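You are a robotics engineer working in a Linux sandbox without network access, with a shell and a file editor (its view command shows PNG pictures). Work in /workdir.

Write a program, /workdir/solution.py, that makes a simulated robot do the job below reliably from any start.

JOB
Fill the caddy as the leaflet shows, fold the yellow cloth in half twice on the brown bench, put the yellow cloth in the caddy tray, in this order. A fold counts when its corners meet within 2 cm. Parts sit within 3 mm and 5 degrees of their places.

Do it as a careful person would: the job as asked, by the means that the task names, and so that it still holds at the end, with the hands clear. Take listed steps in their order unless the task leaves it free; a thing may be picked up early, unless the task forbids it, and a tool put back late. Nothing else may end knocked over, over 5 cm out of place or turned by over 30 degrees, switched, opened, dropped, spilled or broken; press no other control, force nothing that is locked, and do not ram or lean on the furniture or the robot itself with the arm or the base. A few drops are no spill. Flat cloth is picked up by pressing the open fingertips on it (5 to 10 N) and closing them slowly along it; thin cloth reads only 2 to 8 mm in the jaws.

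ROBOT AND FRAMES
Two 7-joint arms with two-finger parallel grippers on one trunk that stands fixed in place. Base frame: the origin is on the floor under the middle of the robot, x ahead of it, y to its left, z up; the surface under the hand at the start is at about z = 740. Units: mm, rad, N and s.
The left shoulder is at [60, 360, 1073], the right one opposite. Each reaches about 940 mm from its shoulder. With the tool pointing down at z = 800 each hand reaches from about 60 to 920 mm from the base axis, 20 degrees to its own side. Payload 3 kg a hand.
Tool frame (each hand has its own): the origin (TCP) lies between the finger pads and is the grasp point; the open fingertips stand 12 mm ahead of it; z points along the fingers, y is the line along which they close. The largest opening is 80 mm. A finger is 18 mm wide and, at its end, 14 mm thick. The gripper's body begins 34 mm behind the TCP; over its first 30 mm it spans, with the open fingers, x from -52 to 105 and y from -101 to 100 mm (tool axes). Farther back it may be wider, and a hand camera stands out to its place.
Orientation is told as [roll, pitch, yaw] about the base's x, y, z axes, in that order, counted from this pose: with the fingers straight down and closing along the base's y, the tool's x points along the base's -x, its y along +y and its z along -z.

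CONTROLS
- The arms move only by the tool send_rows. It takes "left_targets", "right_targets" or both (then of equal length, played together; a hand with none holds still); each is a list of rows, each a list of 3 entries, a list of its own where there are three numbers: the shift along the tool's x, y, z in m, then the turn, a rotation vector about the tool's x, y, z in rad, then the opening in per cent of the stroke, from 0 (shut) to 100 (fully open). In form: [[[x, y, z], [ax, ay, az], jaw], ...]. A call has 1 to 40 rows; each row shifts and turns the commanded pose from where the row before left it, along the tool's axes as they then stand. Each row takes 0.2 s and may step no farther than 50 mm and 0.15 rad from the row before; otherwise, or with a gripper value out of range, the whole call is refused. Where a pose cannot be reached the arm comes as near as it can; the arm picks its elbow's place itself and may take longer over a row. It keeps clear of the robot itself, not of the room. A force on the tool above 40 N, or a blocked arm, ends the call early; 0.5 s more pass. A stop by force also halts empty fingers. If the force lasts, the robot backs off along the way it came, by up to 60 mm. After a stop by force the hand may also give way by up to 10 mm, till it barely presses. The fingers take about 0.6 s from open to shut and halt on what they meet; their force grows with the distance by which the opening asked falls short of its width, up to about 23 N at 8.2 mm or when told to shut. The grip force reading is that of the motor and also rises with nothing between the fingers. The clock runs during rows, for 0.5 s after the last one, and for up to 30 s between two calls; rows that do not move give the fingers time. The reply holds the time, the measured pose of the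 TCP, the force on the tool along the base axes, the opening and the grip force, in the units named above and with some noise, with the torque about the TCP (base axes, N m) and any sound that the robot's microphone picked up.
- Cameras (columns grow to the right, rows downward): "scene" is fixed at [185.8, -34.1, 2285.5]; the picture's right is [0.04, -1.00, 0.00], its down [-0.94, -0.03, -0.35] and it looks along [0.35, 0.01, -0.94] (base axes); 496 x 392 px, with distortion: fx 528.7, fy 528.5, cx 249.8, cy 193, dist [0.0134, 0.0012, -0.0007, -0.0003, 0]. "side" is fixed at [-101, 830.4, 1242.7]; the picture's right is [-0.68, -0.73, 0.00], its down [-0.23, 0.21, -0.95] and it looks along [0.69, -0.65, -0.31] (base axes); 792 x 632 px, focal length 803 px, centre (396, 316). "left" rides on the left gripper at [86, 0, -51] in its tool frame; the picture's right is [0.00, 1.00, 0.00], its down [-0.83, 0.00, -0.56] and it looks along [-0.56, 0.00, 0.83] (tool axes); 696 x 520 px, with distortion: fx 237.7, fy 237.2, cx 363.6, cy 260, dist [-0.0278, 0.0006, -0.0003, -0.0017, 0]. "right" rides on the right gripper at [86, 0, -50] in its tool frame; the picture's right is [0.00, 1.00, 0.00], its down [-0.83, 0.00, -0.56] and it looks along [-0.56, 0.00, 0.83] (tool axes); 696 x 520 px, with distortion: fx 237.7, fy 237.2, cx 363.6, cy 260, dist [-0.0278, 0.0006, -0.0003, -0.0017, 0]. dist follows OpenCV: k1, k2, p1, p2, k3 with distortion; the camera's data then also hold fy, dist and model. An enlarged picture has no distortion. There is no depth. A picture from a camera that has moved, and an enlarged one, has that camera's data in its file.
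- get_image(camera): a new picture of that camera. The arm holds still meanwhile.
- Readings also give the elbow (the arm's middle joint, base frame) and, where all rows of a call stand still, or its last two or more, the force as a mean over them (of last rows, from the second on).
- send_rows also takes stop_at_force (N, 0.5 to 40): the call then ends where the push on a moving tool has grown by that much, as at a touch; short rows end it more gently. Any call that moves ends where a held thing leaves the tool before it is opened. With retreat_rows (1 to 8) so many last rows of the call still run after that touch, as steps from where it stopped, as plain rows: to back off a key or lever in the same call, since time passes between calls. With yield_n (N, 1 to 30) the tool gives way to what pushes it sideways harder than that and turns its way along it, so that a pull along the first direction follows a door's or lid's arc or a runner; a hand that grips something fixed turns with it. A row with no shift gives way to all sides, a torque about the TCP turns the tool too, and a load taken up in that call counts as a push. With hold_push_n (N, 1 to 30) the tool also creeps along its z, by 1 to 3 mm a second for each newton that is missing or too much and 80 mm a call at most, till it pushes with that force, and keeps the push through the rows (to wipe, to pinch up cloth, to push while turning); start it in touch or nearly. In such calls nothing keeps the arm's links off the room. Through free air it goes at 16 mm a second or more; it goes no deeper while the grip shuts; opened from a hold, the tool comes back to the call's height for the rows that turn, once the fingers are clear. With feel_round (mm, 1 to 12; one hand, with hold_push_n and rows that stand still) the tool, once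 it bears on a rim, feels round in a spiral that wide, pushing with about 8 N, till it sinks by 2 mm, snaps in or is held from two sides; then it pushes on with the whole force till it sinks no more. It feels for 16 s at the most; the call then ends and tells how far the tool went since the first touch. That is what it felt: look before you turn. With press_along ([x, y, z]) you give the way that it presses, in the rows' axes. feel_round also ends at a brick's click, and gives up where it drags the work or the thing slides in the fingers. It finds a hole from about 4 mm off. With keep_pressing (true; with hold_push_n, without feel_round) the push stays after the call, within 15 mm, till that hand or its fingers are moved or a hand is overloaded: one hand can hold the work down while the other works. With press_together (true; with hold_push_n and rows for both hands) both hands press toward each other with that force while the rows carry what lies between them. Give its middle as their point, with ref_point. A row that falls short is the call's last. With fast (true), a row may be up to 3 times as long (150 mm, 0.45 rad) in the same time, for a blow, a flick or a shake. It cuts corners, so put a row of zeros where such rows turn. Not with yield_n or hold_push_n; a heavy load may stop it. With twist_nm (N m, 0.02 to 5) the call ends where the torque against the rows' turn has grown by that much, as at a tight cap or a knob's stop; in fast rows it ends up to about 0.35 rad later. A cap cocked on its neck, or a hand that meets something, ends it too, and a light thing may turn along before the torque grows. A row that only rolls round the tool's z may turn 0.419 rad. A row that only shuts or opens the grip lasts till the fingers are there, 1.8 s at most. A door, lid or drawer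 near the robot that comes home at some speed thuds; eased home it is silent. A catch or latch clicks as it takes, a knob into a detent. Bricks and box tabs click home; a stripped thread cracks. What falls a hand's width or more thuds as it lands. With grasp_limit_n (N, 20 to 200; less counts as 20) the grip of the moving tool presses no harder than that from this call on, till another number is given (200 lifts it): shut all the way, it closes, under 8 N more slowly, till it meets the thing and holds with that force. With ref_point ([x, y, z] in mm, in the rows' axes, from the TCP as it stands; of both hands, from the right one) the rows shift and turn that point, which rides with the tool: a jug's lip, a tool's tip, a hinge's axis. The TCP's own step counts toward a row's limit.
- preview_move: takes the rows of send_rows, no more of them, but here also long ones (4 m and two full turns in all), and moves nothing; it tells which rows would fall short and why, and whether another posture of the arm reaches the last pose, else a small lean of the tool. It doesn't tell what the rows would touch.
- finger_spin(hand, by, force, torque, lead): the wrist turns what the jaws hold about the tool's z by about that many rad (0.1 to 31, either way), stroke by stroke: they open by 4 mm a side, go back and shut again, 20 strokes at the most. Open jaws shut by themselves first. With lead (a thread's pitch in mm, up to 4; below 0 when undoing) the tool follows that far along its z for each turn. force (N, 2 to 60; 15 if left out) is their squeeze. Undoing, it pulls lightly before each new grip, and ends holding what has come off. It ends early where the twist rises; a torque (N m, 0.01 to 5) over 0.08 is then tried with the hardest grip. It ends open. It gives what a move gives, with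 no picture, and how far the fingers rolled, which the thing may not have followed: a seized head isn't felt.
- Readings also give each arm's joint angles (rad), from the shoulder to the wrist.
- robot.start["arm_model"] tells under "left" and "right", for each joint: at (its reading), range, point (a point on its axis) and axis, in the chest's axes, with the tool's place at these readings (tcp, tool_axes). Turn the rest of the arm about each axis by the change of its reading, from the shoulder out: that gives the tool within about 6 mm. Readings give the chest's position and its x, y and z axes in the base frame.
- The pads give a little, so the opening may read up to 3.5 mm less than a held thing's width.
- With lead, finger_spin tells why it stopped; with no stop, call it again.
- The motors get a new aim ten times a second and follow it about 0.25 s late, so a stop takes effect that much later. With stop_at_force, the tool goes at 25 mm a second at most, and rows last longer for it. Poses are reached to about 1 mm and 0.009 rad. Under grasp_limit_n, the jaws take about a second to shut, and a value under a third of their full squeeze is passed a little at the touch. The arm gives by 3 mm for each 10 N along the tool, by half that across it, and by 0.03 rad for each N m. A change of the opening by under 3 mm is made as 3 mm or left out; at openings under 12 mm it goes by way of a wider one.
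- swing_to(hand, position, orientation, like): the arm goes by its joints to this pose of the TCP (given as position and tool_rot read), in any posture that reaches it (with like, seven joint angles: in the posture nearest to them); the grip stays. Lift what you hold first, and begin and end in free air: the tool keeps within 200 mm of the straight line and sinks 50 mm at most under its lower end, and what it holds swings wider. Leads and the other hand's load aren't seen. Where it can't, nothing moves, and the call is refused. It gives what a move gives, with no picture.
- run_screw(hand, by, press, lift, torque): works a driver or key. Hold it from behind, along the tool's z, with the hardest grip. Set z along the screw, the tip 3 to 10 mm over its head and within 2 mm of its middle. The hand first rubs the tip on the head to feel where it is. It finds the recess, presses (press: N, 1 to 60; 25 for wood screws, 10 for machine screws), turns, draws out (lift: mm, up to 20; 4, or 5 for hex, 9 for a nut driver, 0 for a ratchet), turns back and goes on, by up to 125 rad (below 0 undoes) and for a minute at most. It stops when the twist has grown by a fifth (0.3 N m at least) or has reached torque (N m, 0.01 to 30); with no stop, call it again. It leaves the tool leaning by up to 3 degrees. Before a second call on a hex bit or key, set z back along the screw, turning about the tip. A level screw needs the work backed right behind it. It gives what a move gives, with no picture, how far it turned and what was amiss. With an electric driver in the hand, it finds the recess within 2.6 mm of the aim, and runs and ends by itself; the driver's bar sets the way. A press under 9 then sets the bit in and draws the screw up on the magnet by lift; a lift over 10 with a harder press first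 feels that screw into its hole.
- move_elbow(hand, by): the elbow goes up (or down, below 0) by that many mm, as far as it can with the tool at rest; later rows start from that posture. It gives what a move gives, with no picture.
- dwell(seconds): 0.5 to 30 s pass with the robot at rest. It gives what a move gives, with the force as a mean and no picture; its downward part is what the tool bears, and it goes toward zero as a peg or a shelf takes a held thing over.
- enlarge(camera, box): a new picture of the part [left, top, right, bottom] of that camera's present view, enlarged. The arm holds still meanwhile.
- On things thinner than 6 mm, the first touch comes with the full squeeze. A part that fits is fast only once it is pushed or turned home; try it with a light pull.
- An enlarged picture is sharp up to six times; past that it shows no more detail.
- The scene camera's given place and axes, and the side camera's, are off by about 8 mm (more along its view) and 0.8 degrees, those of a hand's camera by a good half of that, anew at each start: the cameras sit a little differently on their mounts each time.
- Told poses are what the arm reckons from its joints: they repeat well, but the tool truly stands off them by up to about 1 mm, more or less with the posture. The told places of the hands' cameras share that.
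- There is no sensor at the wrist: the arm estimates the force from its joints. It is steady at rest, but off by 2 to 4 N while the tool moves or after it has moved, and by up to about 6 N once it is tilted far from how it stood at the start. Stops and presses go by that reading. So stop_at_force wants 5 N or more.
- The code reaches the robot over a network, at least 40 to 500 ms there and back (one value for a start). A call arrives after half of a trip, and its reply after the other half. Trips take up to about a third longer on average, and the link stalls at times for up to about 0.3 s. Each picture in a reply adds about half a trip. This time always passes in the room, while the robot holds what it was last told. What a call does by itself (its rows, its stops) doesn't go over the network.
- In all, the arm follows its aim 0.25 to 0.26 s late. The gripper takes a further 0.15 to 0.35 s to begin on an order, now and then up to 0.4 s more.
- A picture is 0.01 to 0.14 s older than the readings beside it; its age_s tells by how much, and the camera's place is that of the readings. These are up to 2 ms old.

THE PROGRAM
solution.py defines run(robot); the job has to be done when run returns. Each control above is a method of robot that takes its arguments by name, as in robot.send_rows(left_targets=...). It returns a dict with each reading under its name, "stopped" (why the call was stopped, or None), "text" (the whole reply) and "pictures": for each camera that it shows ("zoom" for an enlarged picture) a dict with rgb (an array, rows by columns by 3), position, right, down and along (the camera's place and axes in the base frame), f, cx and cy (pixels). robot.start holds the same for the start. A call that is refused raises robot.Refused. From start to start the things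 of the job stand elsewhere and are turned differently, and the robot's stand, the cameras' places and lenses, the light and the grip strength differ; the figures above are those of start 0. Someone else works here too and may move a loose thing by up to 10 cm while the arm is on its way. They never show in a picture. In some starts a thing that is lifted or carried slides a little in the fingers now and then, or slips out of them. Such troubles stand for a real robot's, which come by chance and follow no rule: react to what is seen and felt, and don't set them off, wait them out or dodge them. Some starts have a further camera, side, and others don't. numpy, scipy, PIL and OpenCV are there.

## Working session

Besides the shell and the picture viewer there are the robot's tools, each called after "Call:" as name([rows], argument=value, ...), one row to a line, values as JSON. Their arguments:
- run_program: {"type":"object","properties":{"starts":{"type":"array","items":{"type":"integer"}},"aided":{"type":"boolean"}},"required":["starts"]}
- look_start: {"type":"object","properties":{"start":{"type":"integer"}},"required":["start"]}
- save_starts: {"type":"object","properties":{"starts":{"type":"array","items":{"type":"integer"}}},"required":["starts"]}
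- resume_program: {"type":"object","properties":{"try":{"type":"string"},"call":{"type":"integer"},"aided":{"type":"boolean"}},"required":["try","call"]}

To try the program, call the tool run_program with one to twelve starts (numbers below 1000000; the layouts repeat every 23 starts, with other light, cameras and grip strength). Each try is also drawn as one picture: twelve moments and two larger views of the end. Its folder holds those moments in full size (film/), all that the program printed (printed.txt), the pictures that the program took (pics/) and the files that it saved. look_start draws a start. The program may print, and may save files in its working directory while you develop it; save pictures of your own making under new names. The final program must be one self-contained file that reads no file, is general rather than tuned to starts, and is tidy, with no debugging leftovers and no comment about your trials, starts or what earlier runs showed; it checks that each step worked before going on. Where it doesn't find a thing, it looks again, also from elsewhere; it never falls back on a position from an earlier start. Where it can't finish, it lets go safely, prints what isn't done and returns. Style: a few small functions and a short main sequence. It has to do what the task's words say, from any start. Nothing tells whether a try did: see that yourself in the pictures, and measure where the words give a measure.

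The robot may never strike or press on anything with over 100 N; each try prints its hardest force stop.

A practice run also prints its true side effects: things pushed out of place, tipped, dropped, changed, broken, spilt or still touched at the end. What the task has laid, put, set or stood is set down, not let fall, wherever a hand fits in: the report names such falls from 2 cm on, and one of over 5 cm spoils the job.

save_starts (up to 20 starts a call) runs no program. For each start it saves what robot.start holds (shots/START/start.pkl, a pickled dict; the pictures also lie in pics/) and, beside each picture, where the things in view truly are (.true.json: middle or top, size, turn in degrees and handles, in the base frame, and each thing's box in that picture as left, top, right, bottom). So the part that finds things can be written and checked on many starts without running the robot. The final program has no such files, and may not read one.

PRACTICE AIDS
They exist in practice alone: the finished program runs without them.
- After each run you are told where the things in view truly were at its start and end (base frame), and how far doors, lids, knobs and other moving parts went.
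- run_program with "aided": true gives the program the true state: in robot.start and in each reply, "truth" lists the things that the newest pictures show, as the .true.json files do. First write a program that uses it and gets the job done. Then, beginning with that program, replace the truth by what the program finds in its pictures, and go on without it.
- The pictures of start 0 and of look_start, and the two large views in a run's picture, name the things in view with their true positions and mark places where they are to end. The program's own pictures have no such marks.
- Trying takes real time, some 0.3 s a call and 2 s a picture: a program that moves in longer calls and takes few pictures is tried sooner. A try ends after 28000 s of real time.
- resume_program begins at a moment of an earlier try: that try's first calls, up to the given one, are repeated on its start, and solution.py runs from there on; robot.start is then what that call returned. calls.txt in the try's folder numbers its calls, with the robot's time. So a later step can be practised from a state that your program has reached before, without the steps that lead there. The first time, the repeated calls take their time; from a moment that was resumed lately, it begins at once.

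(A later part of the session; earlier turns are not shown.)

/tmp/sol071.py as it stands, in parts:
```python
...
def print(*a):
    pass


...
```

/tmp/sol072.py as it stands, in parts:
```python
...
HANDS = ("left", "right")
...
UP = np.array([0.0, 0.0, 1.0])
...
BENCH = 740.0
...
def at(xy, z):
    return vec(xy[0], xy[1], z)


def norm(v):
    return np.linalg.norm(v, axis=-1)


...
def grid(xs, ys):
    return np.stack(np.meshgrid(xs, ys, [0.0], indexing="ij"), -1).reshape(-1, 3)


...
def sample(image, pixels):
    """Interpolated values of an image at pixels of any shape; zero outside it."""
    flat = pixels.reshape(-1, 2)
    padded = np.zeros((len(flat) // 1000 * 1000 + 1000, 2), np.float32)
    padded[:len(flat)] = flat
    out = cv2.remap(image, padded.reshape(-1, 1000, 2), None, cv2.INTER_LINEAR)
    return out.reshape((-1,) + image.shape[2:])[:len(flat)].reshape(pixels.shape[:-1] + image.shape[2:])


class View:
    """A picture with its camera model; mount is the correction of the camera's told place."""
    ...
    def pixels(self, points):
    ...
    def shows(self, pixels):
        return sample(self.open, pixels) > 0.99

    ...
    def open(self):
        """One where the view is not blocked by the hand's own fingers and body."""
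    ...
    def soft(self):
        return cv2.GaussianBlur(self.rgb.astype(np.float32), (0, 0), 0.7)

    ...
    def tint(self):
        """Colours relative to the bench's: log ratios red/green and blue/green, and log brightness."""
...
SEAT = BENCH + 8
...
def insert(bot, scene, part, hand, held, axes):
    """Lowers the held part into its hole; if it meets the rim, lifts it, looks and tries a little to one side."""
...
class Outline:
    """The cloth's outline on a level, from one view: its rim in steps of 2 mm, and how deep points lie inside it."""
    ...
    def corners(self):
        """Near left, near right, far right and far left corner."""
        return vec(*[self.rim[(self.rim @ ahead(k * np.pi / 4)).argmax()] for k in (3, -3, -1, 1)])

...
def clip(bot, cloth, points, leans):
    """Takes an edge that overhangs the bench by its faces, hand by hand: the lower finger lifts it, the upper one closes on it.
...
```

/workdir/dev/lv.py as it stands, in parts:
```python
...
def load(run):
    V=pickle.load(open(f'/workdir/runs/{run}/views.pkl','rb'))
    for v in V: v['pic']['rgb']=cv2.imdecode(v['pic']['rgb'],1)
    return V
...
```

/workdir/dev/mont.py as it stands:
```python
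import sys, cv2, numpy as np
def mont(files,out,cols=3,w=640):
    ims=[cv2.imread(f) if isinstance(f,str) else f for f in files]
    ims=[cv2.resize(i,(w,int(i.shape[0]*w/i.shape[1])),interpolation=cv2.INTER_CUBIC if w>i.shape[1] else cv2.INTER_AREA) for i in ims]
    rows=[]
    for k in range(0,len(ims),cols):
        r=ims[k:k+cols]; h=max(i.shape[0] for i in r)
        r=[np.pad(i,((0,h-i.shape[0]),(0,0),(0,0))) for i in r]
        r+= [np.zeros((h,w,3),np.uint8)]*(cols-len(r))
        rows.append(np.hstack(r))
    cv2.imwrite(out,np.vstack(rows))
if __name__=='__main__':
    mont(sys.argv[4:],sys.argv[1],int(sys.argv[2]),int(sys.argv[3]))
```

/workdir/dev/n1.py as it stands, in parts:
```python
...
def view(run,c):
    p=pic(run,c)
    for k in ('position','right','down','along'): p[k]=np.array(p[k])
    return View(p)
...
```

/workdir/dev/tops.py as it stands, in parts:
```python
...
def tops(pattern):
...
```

View /workdir/dev/m.png

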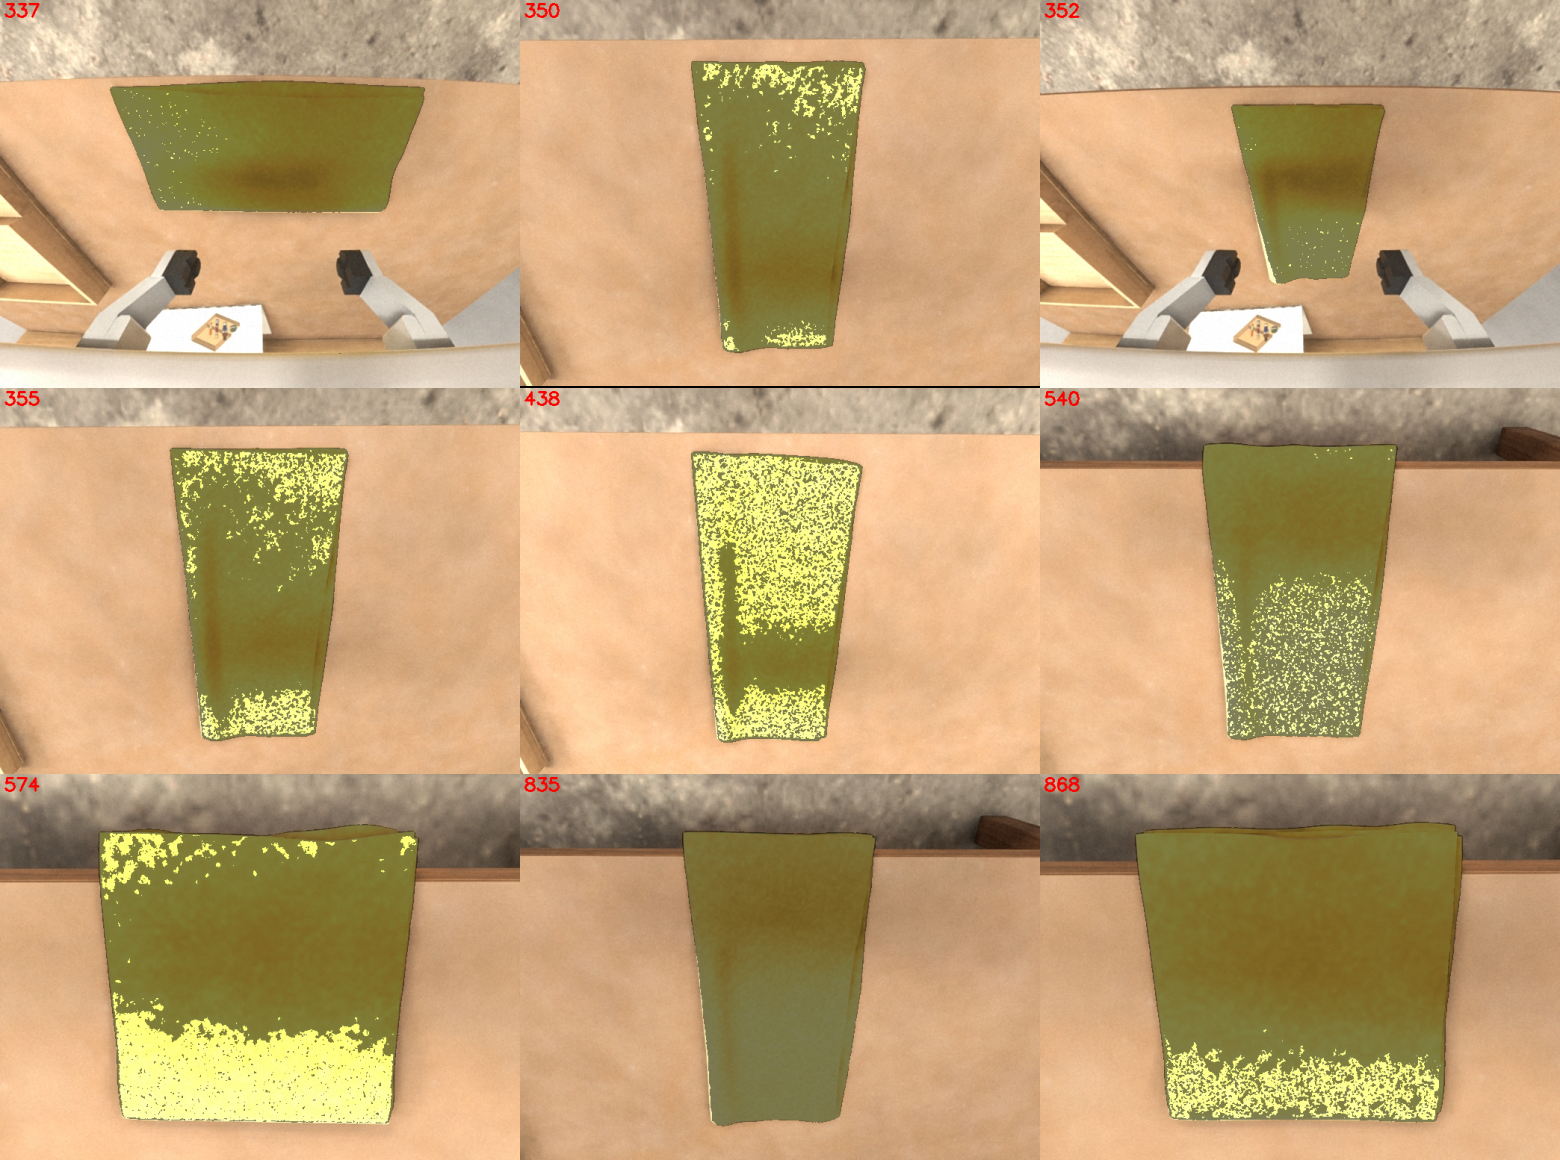

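```bash
cd /workdir; cat > dev/n2.py <<'EOF'
import sys,numpy as np,cv2,glob,pickle,json,os
sys.path.insert(0,'/tmp'); sys.path.insert(0,'/workdir/dev')
from sol072 import *
from builtins import print
np.set_printoptions(suppress=True,precision=2)
def bench(v):
    px = v.pixels(grid(np.arange(540, 1000, 8), np.arange(-320, 320, 8) + np.clip(v.eye[1], -200, 200)) + BENCH * UP)
    rgb = sample(v.soft, px[v.shows(px)]) + 1
    warm = (rgb[:, 0] > 1.1 * rgb[:, 2]) & (rgb[:, 0] < 2 * rgb[:, 2])
    return np.median(rgb[warm], 0) if warm.sum() > 20 else None
D=[]
for r in sorted(glob.glob('runs/06[3-9]_*')+glob.glob('runs/07[0-9]_*')):
    if os.path.exists(r+'/views.pkl'):
        for v in pickle.load(open(r+'/views.pkl','rb')):
            p=v['pic']
            if p['f']>260 and (abs(p['position'][2]-1131)<25 and v['hand']=='left' or v['hand']=='right' and abs(p['position'][2]-1051)<15 and p['along'][0]>0.3):
                D.append(dict(run=r[5:],c=v['call'],pic=p,hand=v['hand'],mount=v['mount'],tool=v['tool'],truth=v['truth']))
    else:
        for f in sorted(glob.glob(r+'/pics/*_zoom.json')):
            p=json.load(open(f))
            for k in ('position','right','down','along'): p[k]=np.array(p[k])
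            top=abs(p['position'][2]-1131)<25; tray=abs(p['position'][2]-1051)<15 and p['along'][0]>0.3
            if top or tray:
                p['rgb']=np.frombuffer(open(f[:-4]+'png','rb').read(),np.uint8); p['flip']=True
                D.append(dict(run=r[5:],c=int(os.path.basename(f).split('_')[0]),pic=p,hand='left' if top else 'right',mount=np.zeros(6),tool=None,truth=None))
def mk(d,gain=1):
    p=dict(d['pic']); im=cv2.imdecode(p['rgb'],1); p['rgb']=im[...,::-1].copy() if p.get('flip') else im
    return View(p,d['mount'],d['hand'],d['tool'])
import collections
S=collections.defaultdict(list)
for d in D:
    d['bench']=bench(mk(d)); 
    if d['bench'] is not None: S[d['run'],d['hand']].append(d['bench'])
pickle.dump(D,open('/tmp/tops.pkl','wb'))
for h in HANDS:
    L=sorted(((np.max(v,0)[0],np.min(v,0)[0],k[0],len(v),np.median(v,0)) for k,v in S.items() if k[1]==h),reverse=True)
    print(h,len(L),sum(x[3] for x in L))
    for x in L[:7]+L[-3:]: print('  ',x)
    m=np.array([x[4] for x in L]); print('R/G',np.percentile(m[:,0]/m[:,1],[0,50,100]),'B/G',np.percentile(m[:,2]/m[:,1],[0,50,100]))
EOF
python dev/n2.py | sed 's/np.float32//g; s/, dtype=float32//'
```

```text
left 54 892
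   ((254.10995), (198.99597), '072_start123', 41, array([220.4 , 173.82, 131.6 ]))
   ((248.28181), (194.78981), '069_start83', 16, array([219.37, 176.79, 140.2 ]))
   ((246.9577), (195.6629), '069_start85', 18, array([212.76, 175.07, 141.78]))
   ((237.81808), (190.49414), '072_start120', 14, array([215.86, 175.53, 142.2 ]))
   ((230.88005), (179.39146), '072_start118', 11, array([212.55, 173.85, 136.6 ]))
   ((230.19936), (184.60614), '072_start121', 14, array([201.88, 162.06, 123.84]))
   ((229.67555), (181.3164), '069_start91', 16, array([202.07, 172.41, 142.63]))
   ((162.03682), (141.41595), '066_start1', 7, array([146.15, 114.49,  89.9 ]))
   ((155.5348), (131.4708), '063_start48', 13, array([139.52, 120.28, 102.23]))
   ((144.23547), (114.02497), '063_start64', 15, array([132.12, 119.86, 103.81]))
R/G [1.09 1.2  1.29] B/G [0.74 0.81 0.87]
right 0 0Traceback (most recent call last):
  File "/workdir/dev/n2.py", line 39, in <module>
    m=np.array([x[4] for x in L]); print('R/G',np.percentile(m[:,0]/m[:,1],[0,50,100]),'B/G',np.percentile(m[:,2]/m[:,1],[0,50,100]))
                                                             ~^^^^^
IndexError: too many indices for array: array is 1-dimensional, but 2 were indexed
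```

```bash
cd /workdir; python - <<'EOF'
import glob,json,os
for r in ('072_start123','072_start120','072_start118'):
    f=sorted(glob.glob(f'runs/{r}/pics/*_zoom.json'),key=lambda s:int(os.path.basename(s).split('_')[0]))[-2:]
    for x in f:
        p=json.load(open(x)); print(x,p['position'],p['along'],p['f'])
EOF
```

```text
runs/072_start123/pics/883_zoom.json [897.5, -464.9, 1048.9] [-0.5635, 0.0034, -0.8261] 522.2
runs/072_start123/pics/885_zoom.json [685.7, -603.4, 969.2] [0.0001, 0.5582, -0.8297] 1057.1
runs/072_start120/pics/499_zoom.json [895.6, -462.5, 1049.6] [-0.5584, 0.0021, -0.8295] 541.0
runs/072_start120/pics/501_zoom.json [688.0, -605.5, 969.7] [-0.0041, 0.5588, -0.8293] 1098.8
runs/072_start118/pics/426_zoom.json [895.5, -462.6, 1047.7] [-0.5626, 0.0031, -0.8267] 525.0
runs/072_start118/pics/428_zoom.json [683.1, -602.1, 968.5] [0.0005, 0.5624, -0.8269] 1066.6
```

```bash
cd /workdir; sed -i "s/p\['along'\]\[0\]>0.3/p['along'][0]<-0.5 and p['position'][0]>800/g; s/abs(p\['position'\]\[2\]-1051)<15/abs(p['position'][2]-1051)<40/g" dev/n2.py; python dev/n2.py | sed 's/np.float32//g; s/, dtype=float32//' | tail -12; cat > dev/n3.py <<'EOF'
import sys,numpy as np,cv2,glob,pickle
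sys.path.insert(0,'/tmp'); sys.path.insert(0,'/workdir/dev')
from sol072 import *
from builtins import print
from mont import mont
np.set_printoptions(suppress=True,precision=2)
D=pickle.load(open('/tmp/tops.pkl','rb'))
def mk(d,level=None):
    p=dict(d['pic']); im=cv2.imdecode(p['rgb'],1); im=im[...,::-1].copy() if p.get('flip') else im
    if level: im=np.clip(im*(level/d['bench'][0]),0,255).astype(np.uint8)
    p['rgb']=im
    return View(p,d['mount'],d['hand'],d['tool'])
def yellow2(view):
    red, blue = view.tint[..., 0], view.tint[..., 1]
    return ((blue + 0.5 * red < -0.14) & ((-0.22 < red)|(view.soft[...,0]>240)) & (red < 0.03 - 0.12 * blue)).astype(np.float32)
if __name__=='__main__':
    T=sorted([d for d in D if d['hand']=='right'],key=lambda d:-d['bench'][0]); ims=[]
    for d,lv in [(d,None) for d in T[:6]]+[(d,255) for d in T[:12:2]]:
        v=mk(d,lv); m=yellow2(v); im=v.rgb[...,::-1].copy(); im[m>0]=(im[m>0]*0.5).astype(np.uint8); cv2.putText(im,f"{d['run']} {d['bench'][0]:.0f} {lv}",(5,22),0,.8,(0,0,255),2); ims.append(im)
    mont(ims,'/workdir/dev/m.png',4,420)
EOF
python dev/n3.py
```

```text
right 44 45
   ((251.95161), (251.95161), '072_start124', 1, array([251.95, 222.92, 163.7 ]))
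   ((240.44513), (240.44513), '072_start120', 1, array([240.45, 199.86, 151.33]))
   ((230.67084), (230.67084), '071_start110', 1, array([230.67, 186.2 , 148.39]))
   ((230.65854), (230.65854), '071_start101', 1, array([230.66, 199.05, 150.62]))
   ((229.38766), (229.38766), '067_start79', 1, array([229.39, 199.74, 153.34]))
   ((229.31729), (229.31729), '072_start123', 1, array([229.32, 194.53, 145.52]))
   ((228.9235), (227.50682), '067_start73', 2, array([228.22, 199.93, 148.69]))
   ((150.53073), (150.53073), '071_start104', 1, array([150.53, 126.43, 103.83]))
   ((146.0485), (146.0485), '063_start48', 1, array([146.05, 128.99, 110.06]))
   ((139.61678), (139.61678), '063_start61', 1, array([139.62, 119.4 ,  97.82]))
R/G [1.1  1.18 1.27] B/G [0.73 0.78 0.87]
```

View /workdir/dev/m.png

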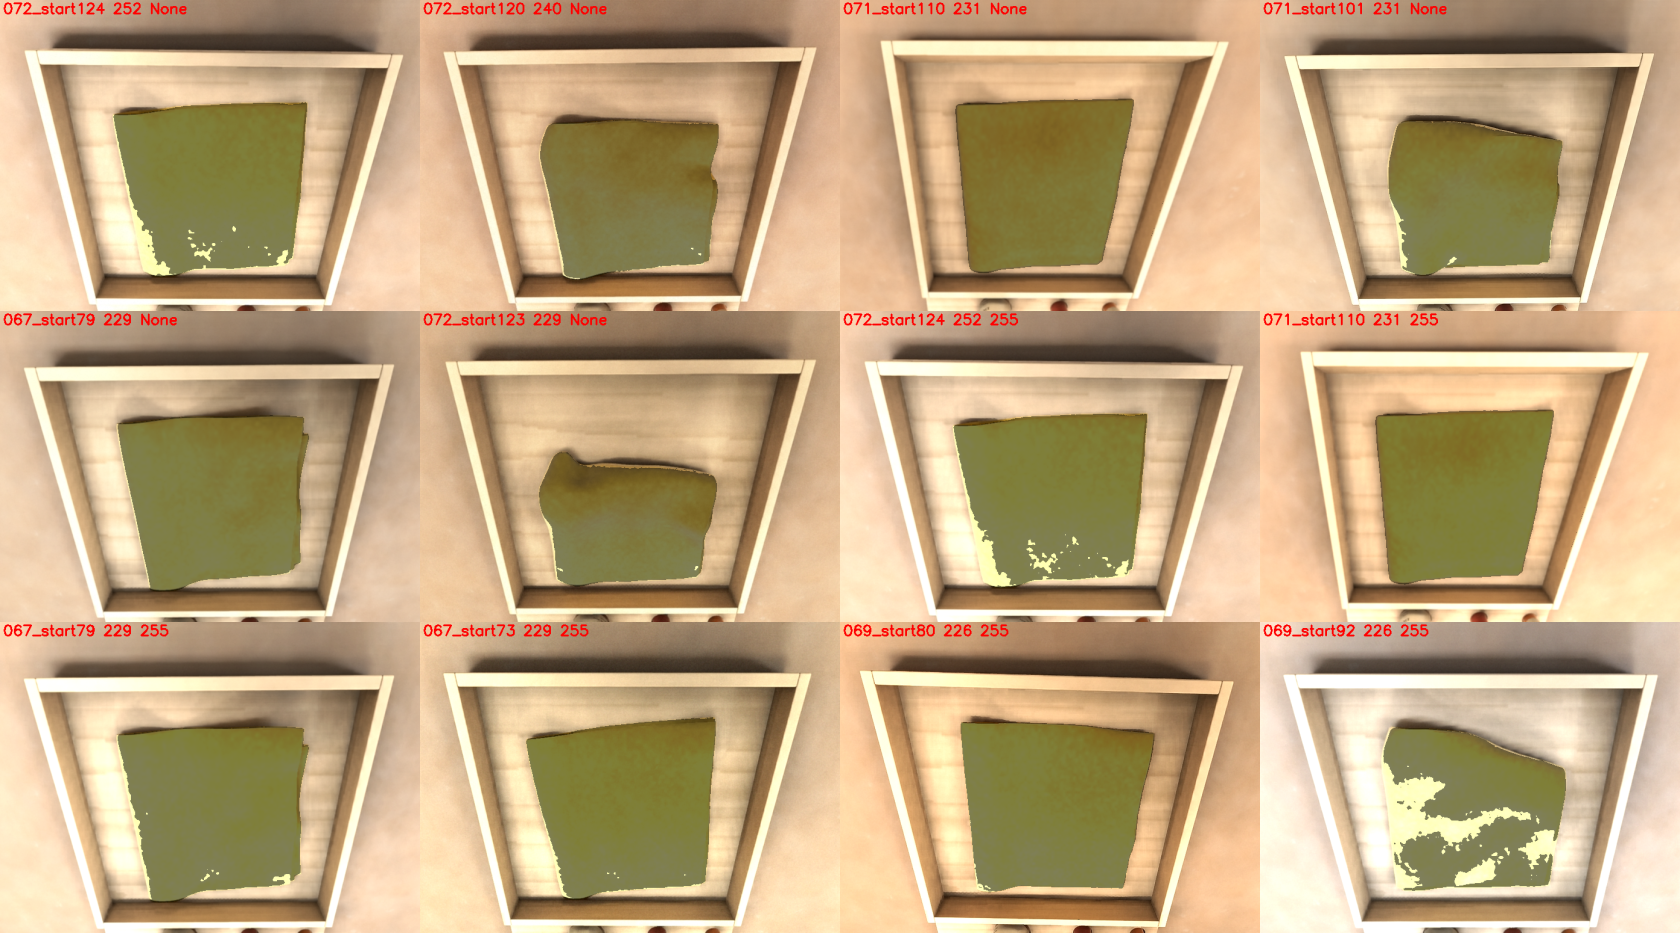

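```bash
cd /workdir; cat > dev/n4.py <<'EOF'
import sys; sys.path.insert(0,'/workdir/dev')
from n3 import *
T=[d for d in D if d['hand']=='right' and d['run'][:3] in sys.argv[1:]]; ims=[]
for d in T:
    v=mk(d); im=v.rgb[...,::-1].copy(); cv2.putText(im,f"{d['run']}",(5,22),0,.8,(0,0,255),2); ims.append(im)
mont(ims,'/workdir/dev/m.png',4,440)
EOF
python dev/n4.py 072
```

```text
(no output)
```

View /workdir/dev/m.png

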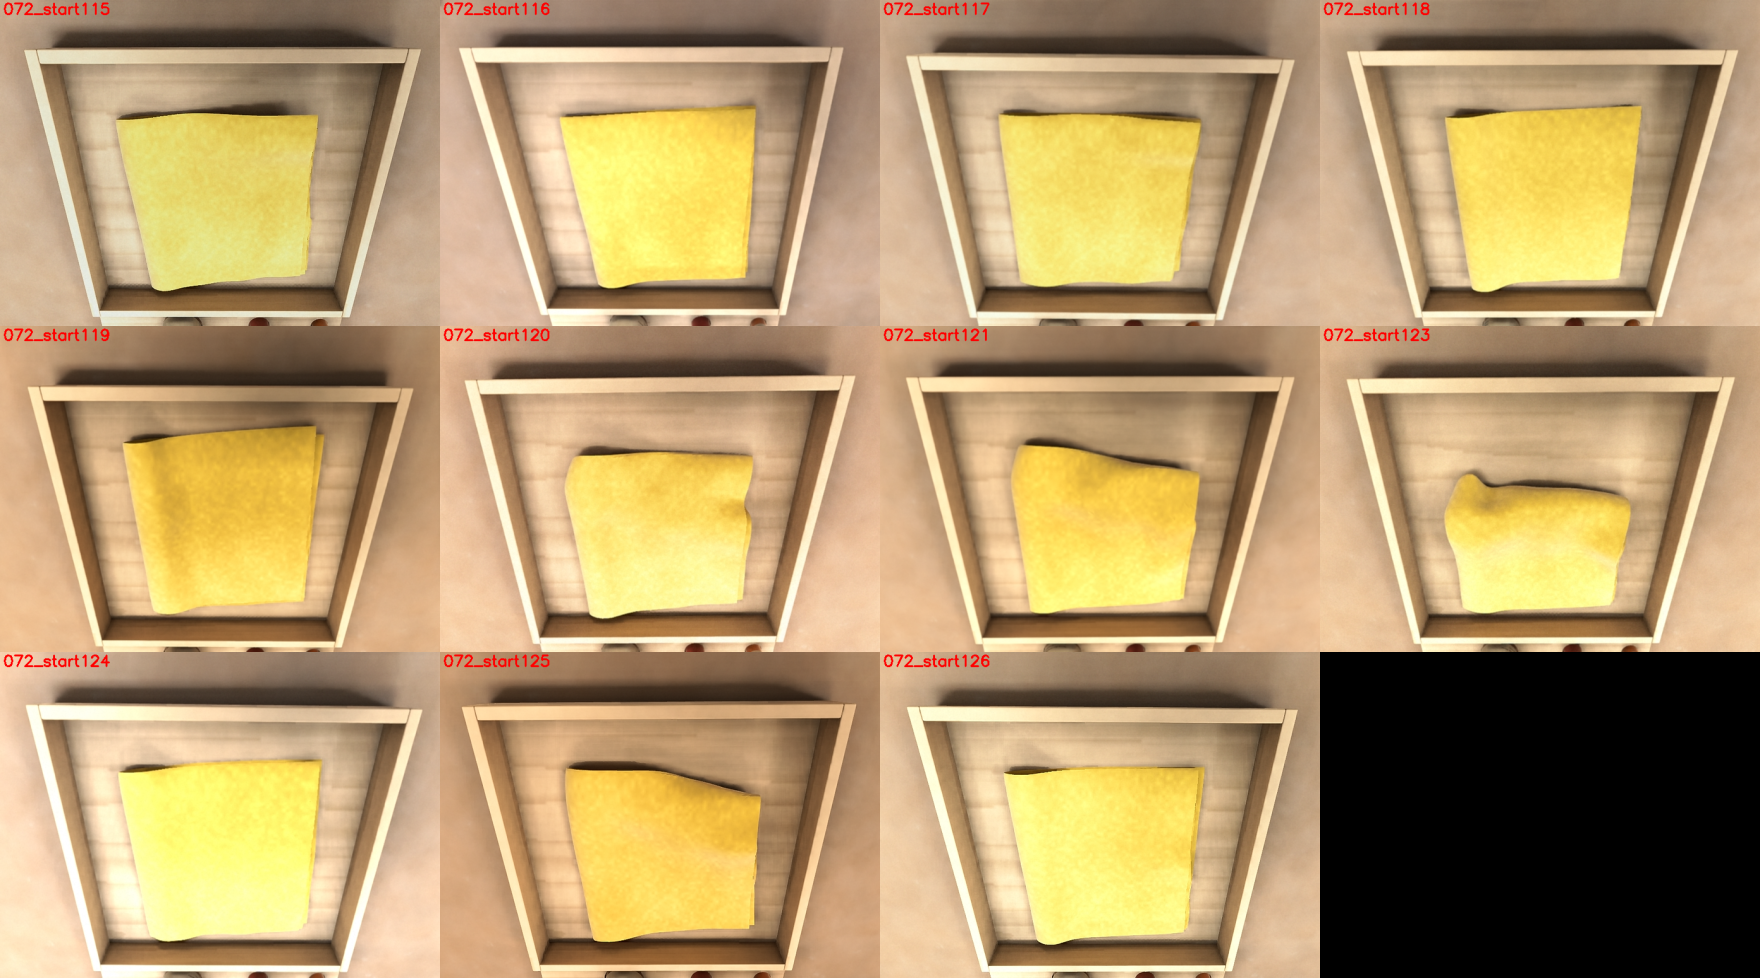

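```bash
cd /workdir; for r in runs/0[3-7]*/solution.py; do echo "$(echo $r | cut -c6-8) $(grep -A4 'def clip_point' $r | grep return | sed 's/ *//')"; done | uniq | head -60; python dev/n4.py 071 069 067 063
```

```text
030 
031 
032 
033 
034 
035 
036 
037 
038 
039 
040 
041 
042 
043 
044 
045 
046 
047 
048 
049 
050 
051 
052 
053 
054 
055 
056 
057 
058 
059 
060 return left + 45 * unit(right - left)
061 return left + 45 * unit(right - left)
062 return left + 45 * unit(right - left)
063 return left + 45 * unit(right - left)
064 
065 
066 return left + 45 * unit(right - left)
067 return left + 45 * unit(right - left)
068 return left + 45 * unit(right - left)
069 return left + 45 * unit(right - left)
070 return left + 45 * unit(right - left)
071 return left + 45 * unit(right - left)
072 return left + 45 * unit(right - left)
```

View /workdir/dev/m.png

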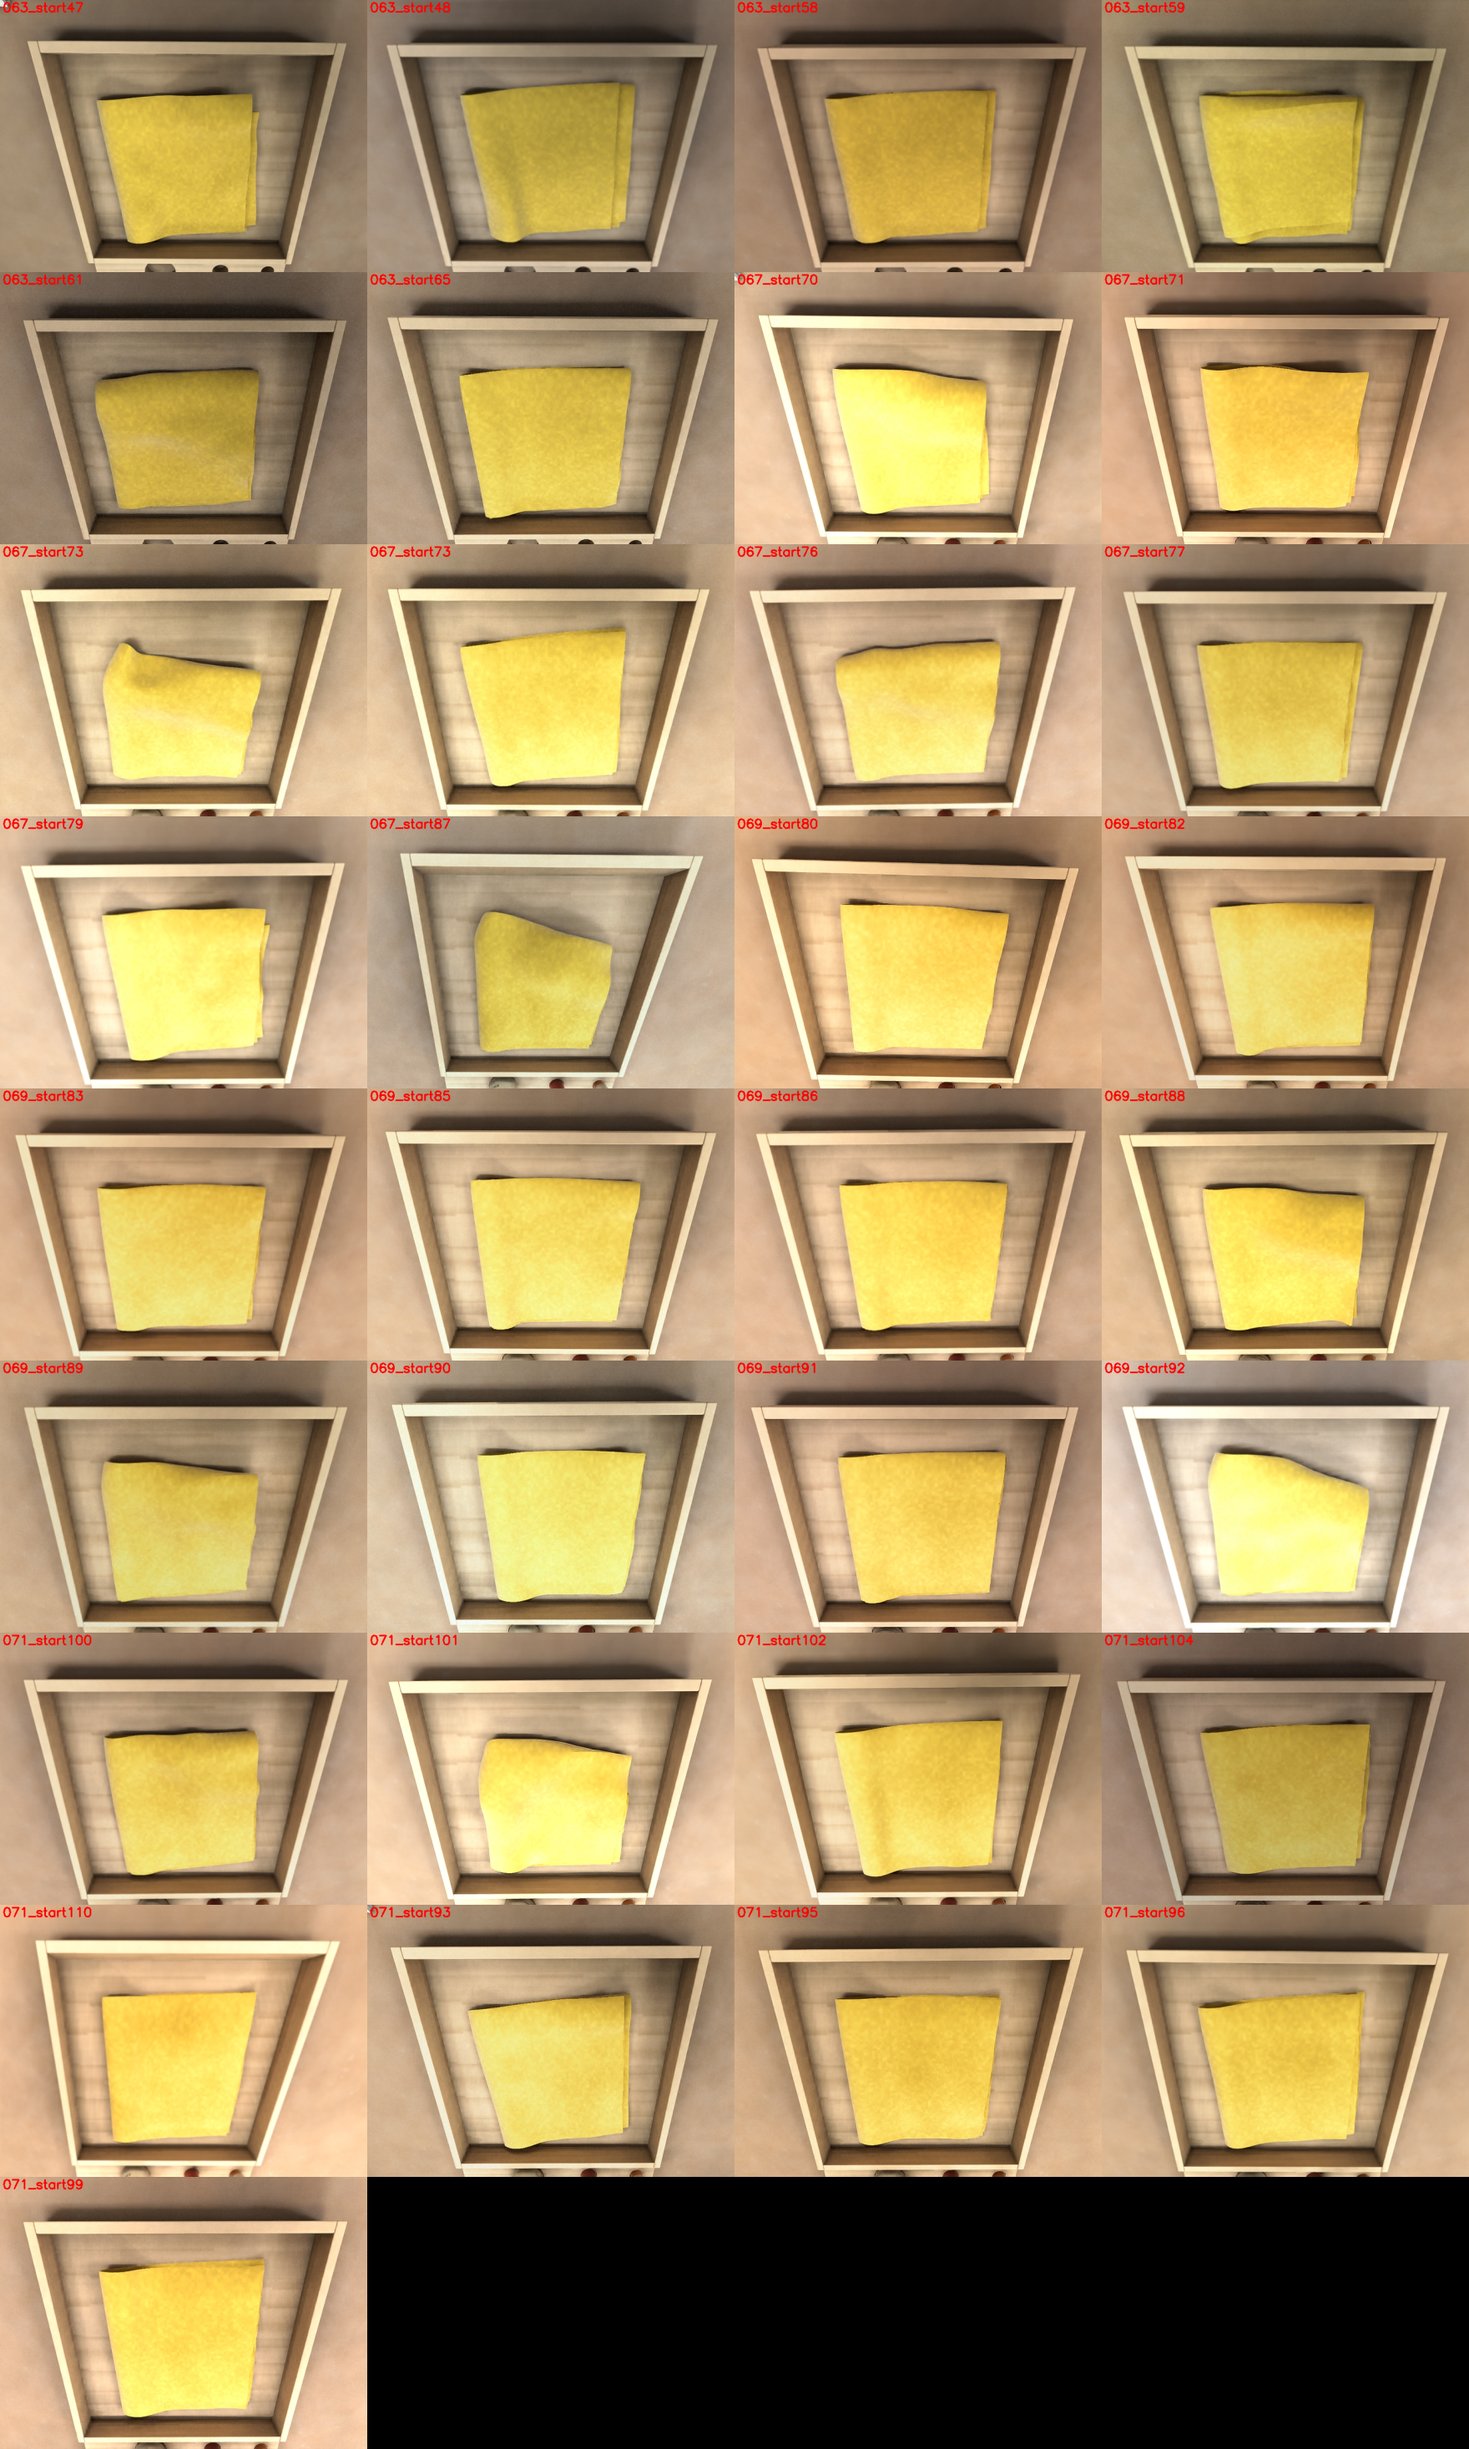

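```bash
cd /workdir; cat > dev/n5.py <<'EOF'
import sys; sys.path.insert(0,'/workdir/dev')
from n3 import *
import sol072
from multiprocessing import Pool
y0=sol072.yellow
def make(g,b):
    def y(view):
        red, blue = view.tint[..., 0], view.tint[..., 1]
        plain=(blue + 0.5 * red < -0.14) & (-0.22 < red) & (red < 0.03 - 0.12 * blue)
        return (plain | (view.soft[...,:2].min(-1)>g)&(blue<b)).astype(np.float32)
    return y
V=dict(old=y0,a=make(235,-0.03),b=make(240,0.03),c=make(245,0.08),d=make(248,0.13))
def outline(d,lv,y):
    sol072.yellow=y; v=mk(d,lv)
    near=at(v.eye,BENCH)+[130,0,0] if d['hand']=='left' else at(v.eye,BENCH)-[110,0,0]
    try: o=Outline(v,near,BENCH if d['hand']=='left' else SEAT+4,300); return o.area,o.corners()
    except Trouble: return 0,np.zeros((4,3))
def job(d):
    ref=outline(d,None,V['a']); out={}
    for lv in (None,250,275):
        for k,y in V.items():
            a,c=outline(d,lv,y); out[lv,k]=(a/max(ref[0],1)-1,norm(c-ref[1]).max())
    return out
if __name__=='__main__':
    T=[d for d in D if d['hand']=='left'][::9]+[d for d in D if d['hand']=='right']
    with Pool(2) as p: R=p.map(job,T,4)
    for h in HANDS:
        for key in R[0]:
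            E=np.array([r[key] for r,d in zip(R,T) if d['hand']==h]); print(h,key,len(E),'area',np.percentile(E[:,0],[0,5,50,95,100]),'n>3%',(abs(E[:,0])>0.03).sum(),'corner>4mm',(E[:,1]>4).sum())
EOF
time python dev/n5.py
```

```text
left (None, 'old') 100 area [-0.65 -0.    0.    0.    0.  ] n>3% 3 corner>4mm 4
left (None, 'a') 100 area [0. 0. 0. 0. 0.] n>3% 0 corner>4mm 0
left (None, 'b') 100 area [-0. -0.  0.  0.  0.] n>3% 0 corner>4mm 2
left (None, 'c') 100 area [-0. -0.  0.  0.  0.] n>3% 0 corner>4mm 2
left (None, 'd') 100 area [-0. -0.  0.  0.  0.] n>3% 0 corner>4mm 2
left (250, 'old') 100 area [-1.   -0.73 -0.01  0.    0.  ] n>3% 24 corner>4mm 28
left (250, 'a') 100 area [-0.17 -0.03 -0.    0.    0.  ] n>3% 5 corner>4mm 15
left (250, 'b') 100 area [-0.09 -0.01 -0.    0.    0.01] n>3% 1 corner>4mm 7
left (250, 'c') 100 area [-0.08 -0.01 -0.    0.01  0.03] n>3% 1 corner>4mm 10
left (250, 'd') 100 area [-0.06 -0.01 -0.    0.01  0.03] n>3% 2 corner>4mm 9
left (275, 'old') 100 area [-0.59 -0.33 -0.05 -0.    0.  ] n>3% 59 corner>4mm 70
left (275, 'a') 100 area [-0.51 -0.18 -0.02 -0.    0.  ] n>3% 41 corner>4mm 54
left (275, 'b') 100 area [-0.3  -0.1  -0.01 -0.    0.14] n>3% 23 corner>4mm 31
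left (275, 'c') 100 area [-0.2  -0.05 -0.01  0.02  0.82] n>3% 17 corner>4mm 24
left (275, 'd') 100 area [-0.18 -0.05 -0.01 -0.    1.42] n>3% 11 corner>4mm 19
right (None, 'old') 45 area [-0.04 -0.01  0.    0.    0.  ] n>3% 1 corner>4mm 1
right (None, 'a') 45 area [0. 0. 0. 0. 0.] n>3% 0 corner>4mm 0
right (None, 'b') 45 area [-0.   -0.    0.    0.    0.02] n>3% 0 corner>4mm 1
right (None, 'c') 45 area [-0.   -0.    0.    0.    0.02] n>3% 0 corner>4mm 1
right (None, 'd') 45 area [-0.   -0.    0.    0.    0.02] n>3% 0 corner>4mm 1
right (250, 'old') 45 area [-1.   -0.07 -0.01  0.    0.  ] n>3% 8 corner>4mm 17
right (250, 'a') 45 area [-0.04 -0.03 -0.    0.    0.01] n>3% 2 corner>4mm 6
right (250, 'b') 45 area [-0.02 -0.01 -0.    0.03  0.05] n>3% 2 corner>4mm 5
right (250, 'c') 45 area [-0.01 -0.01 -0.    0.03  0.11] n>3% 3 corner>4mm 9
right (250, 'd') 45 area [-0.01 -0.01 -0.    0.04  0.14] n>3% 4 corner>4mm 8
right (275, 'old') 45 area [-0.68 -0.49 -0.14 -0.02 -0.01] n>3% 39 corner>4mm 37
right (275, 'a') 45 area [-0.33 -0.19 -0.05 -0.01  0.  ] n>3% 33 corner>4mm 36
right (275, 'b') 45 area [-0.13 -0.08 -0.03  0.02  0.14] n>3% 21 corner>4mm 33
right (275, 'c') 45 area [-0.07 -0.04 -0.02  0.03  0.09] n>3% 7 corner>4mm 27
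right (275, 'd') 45 area [-0.07 -0.02 -0.    0.08  0.12] n>3% 10 corner>4mm 27
real	2m51.840s
user	5m15.907s
sys	0m23.535s
```

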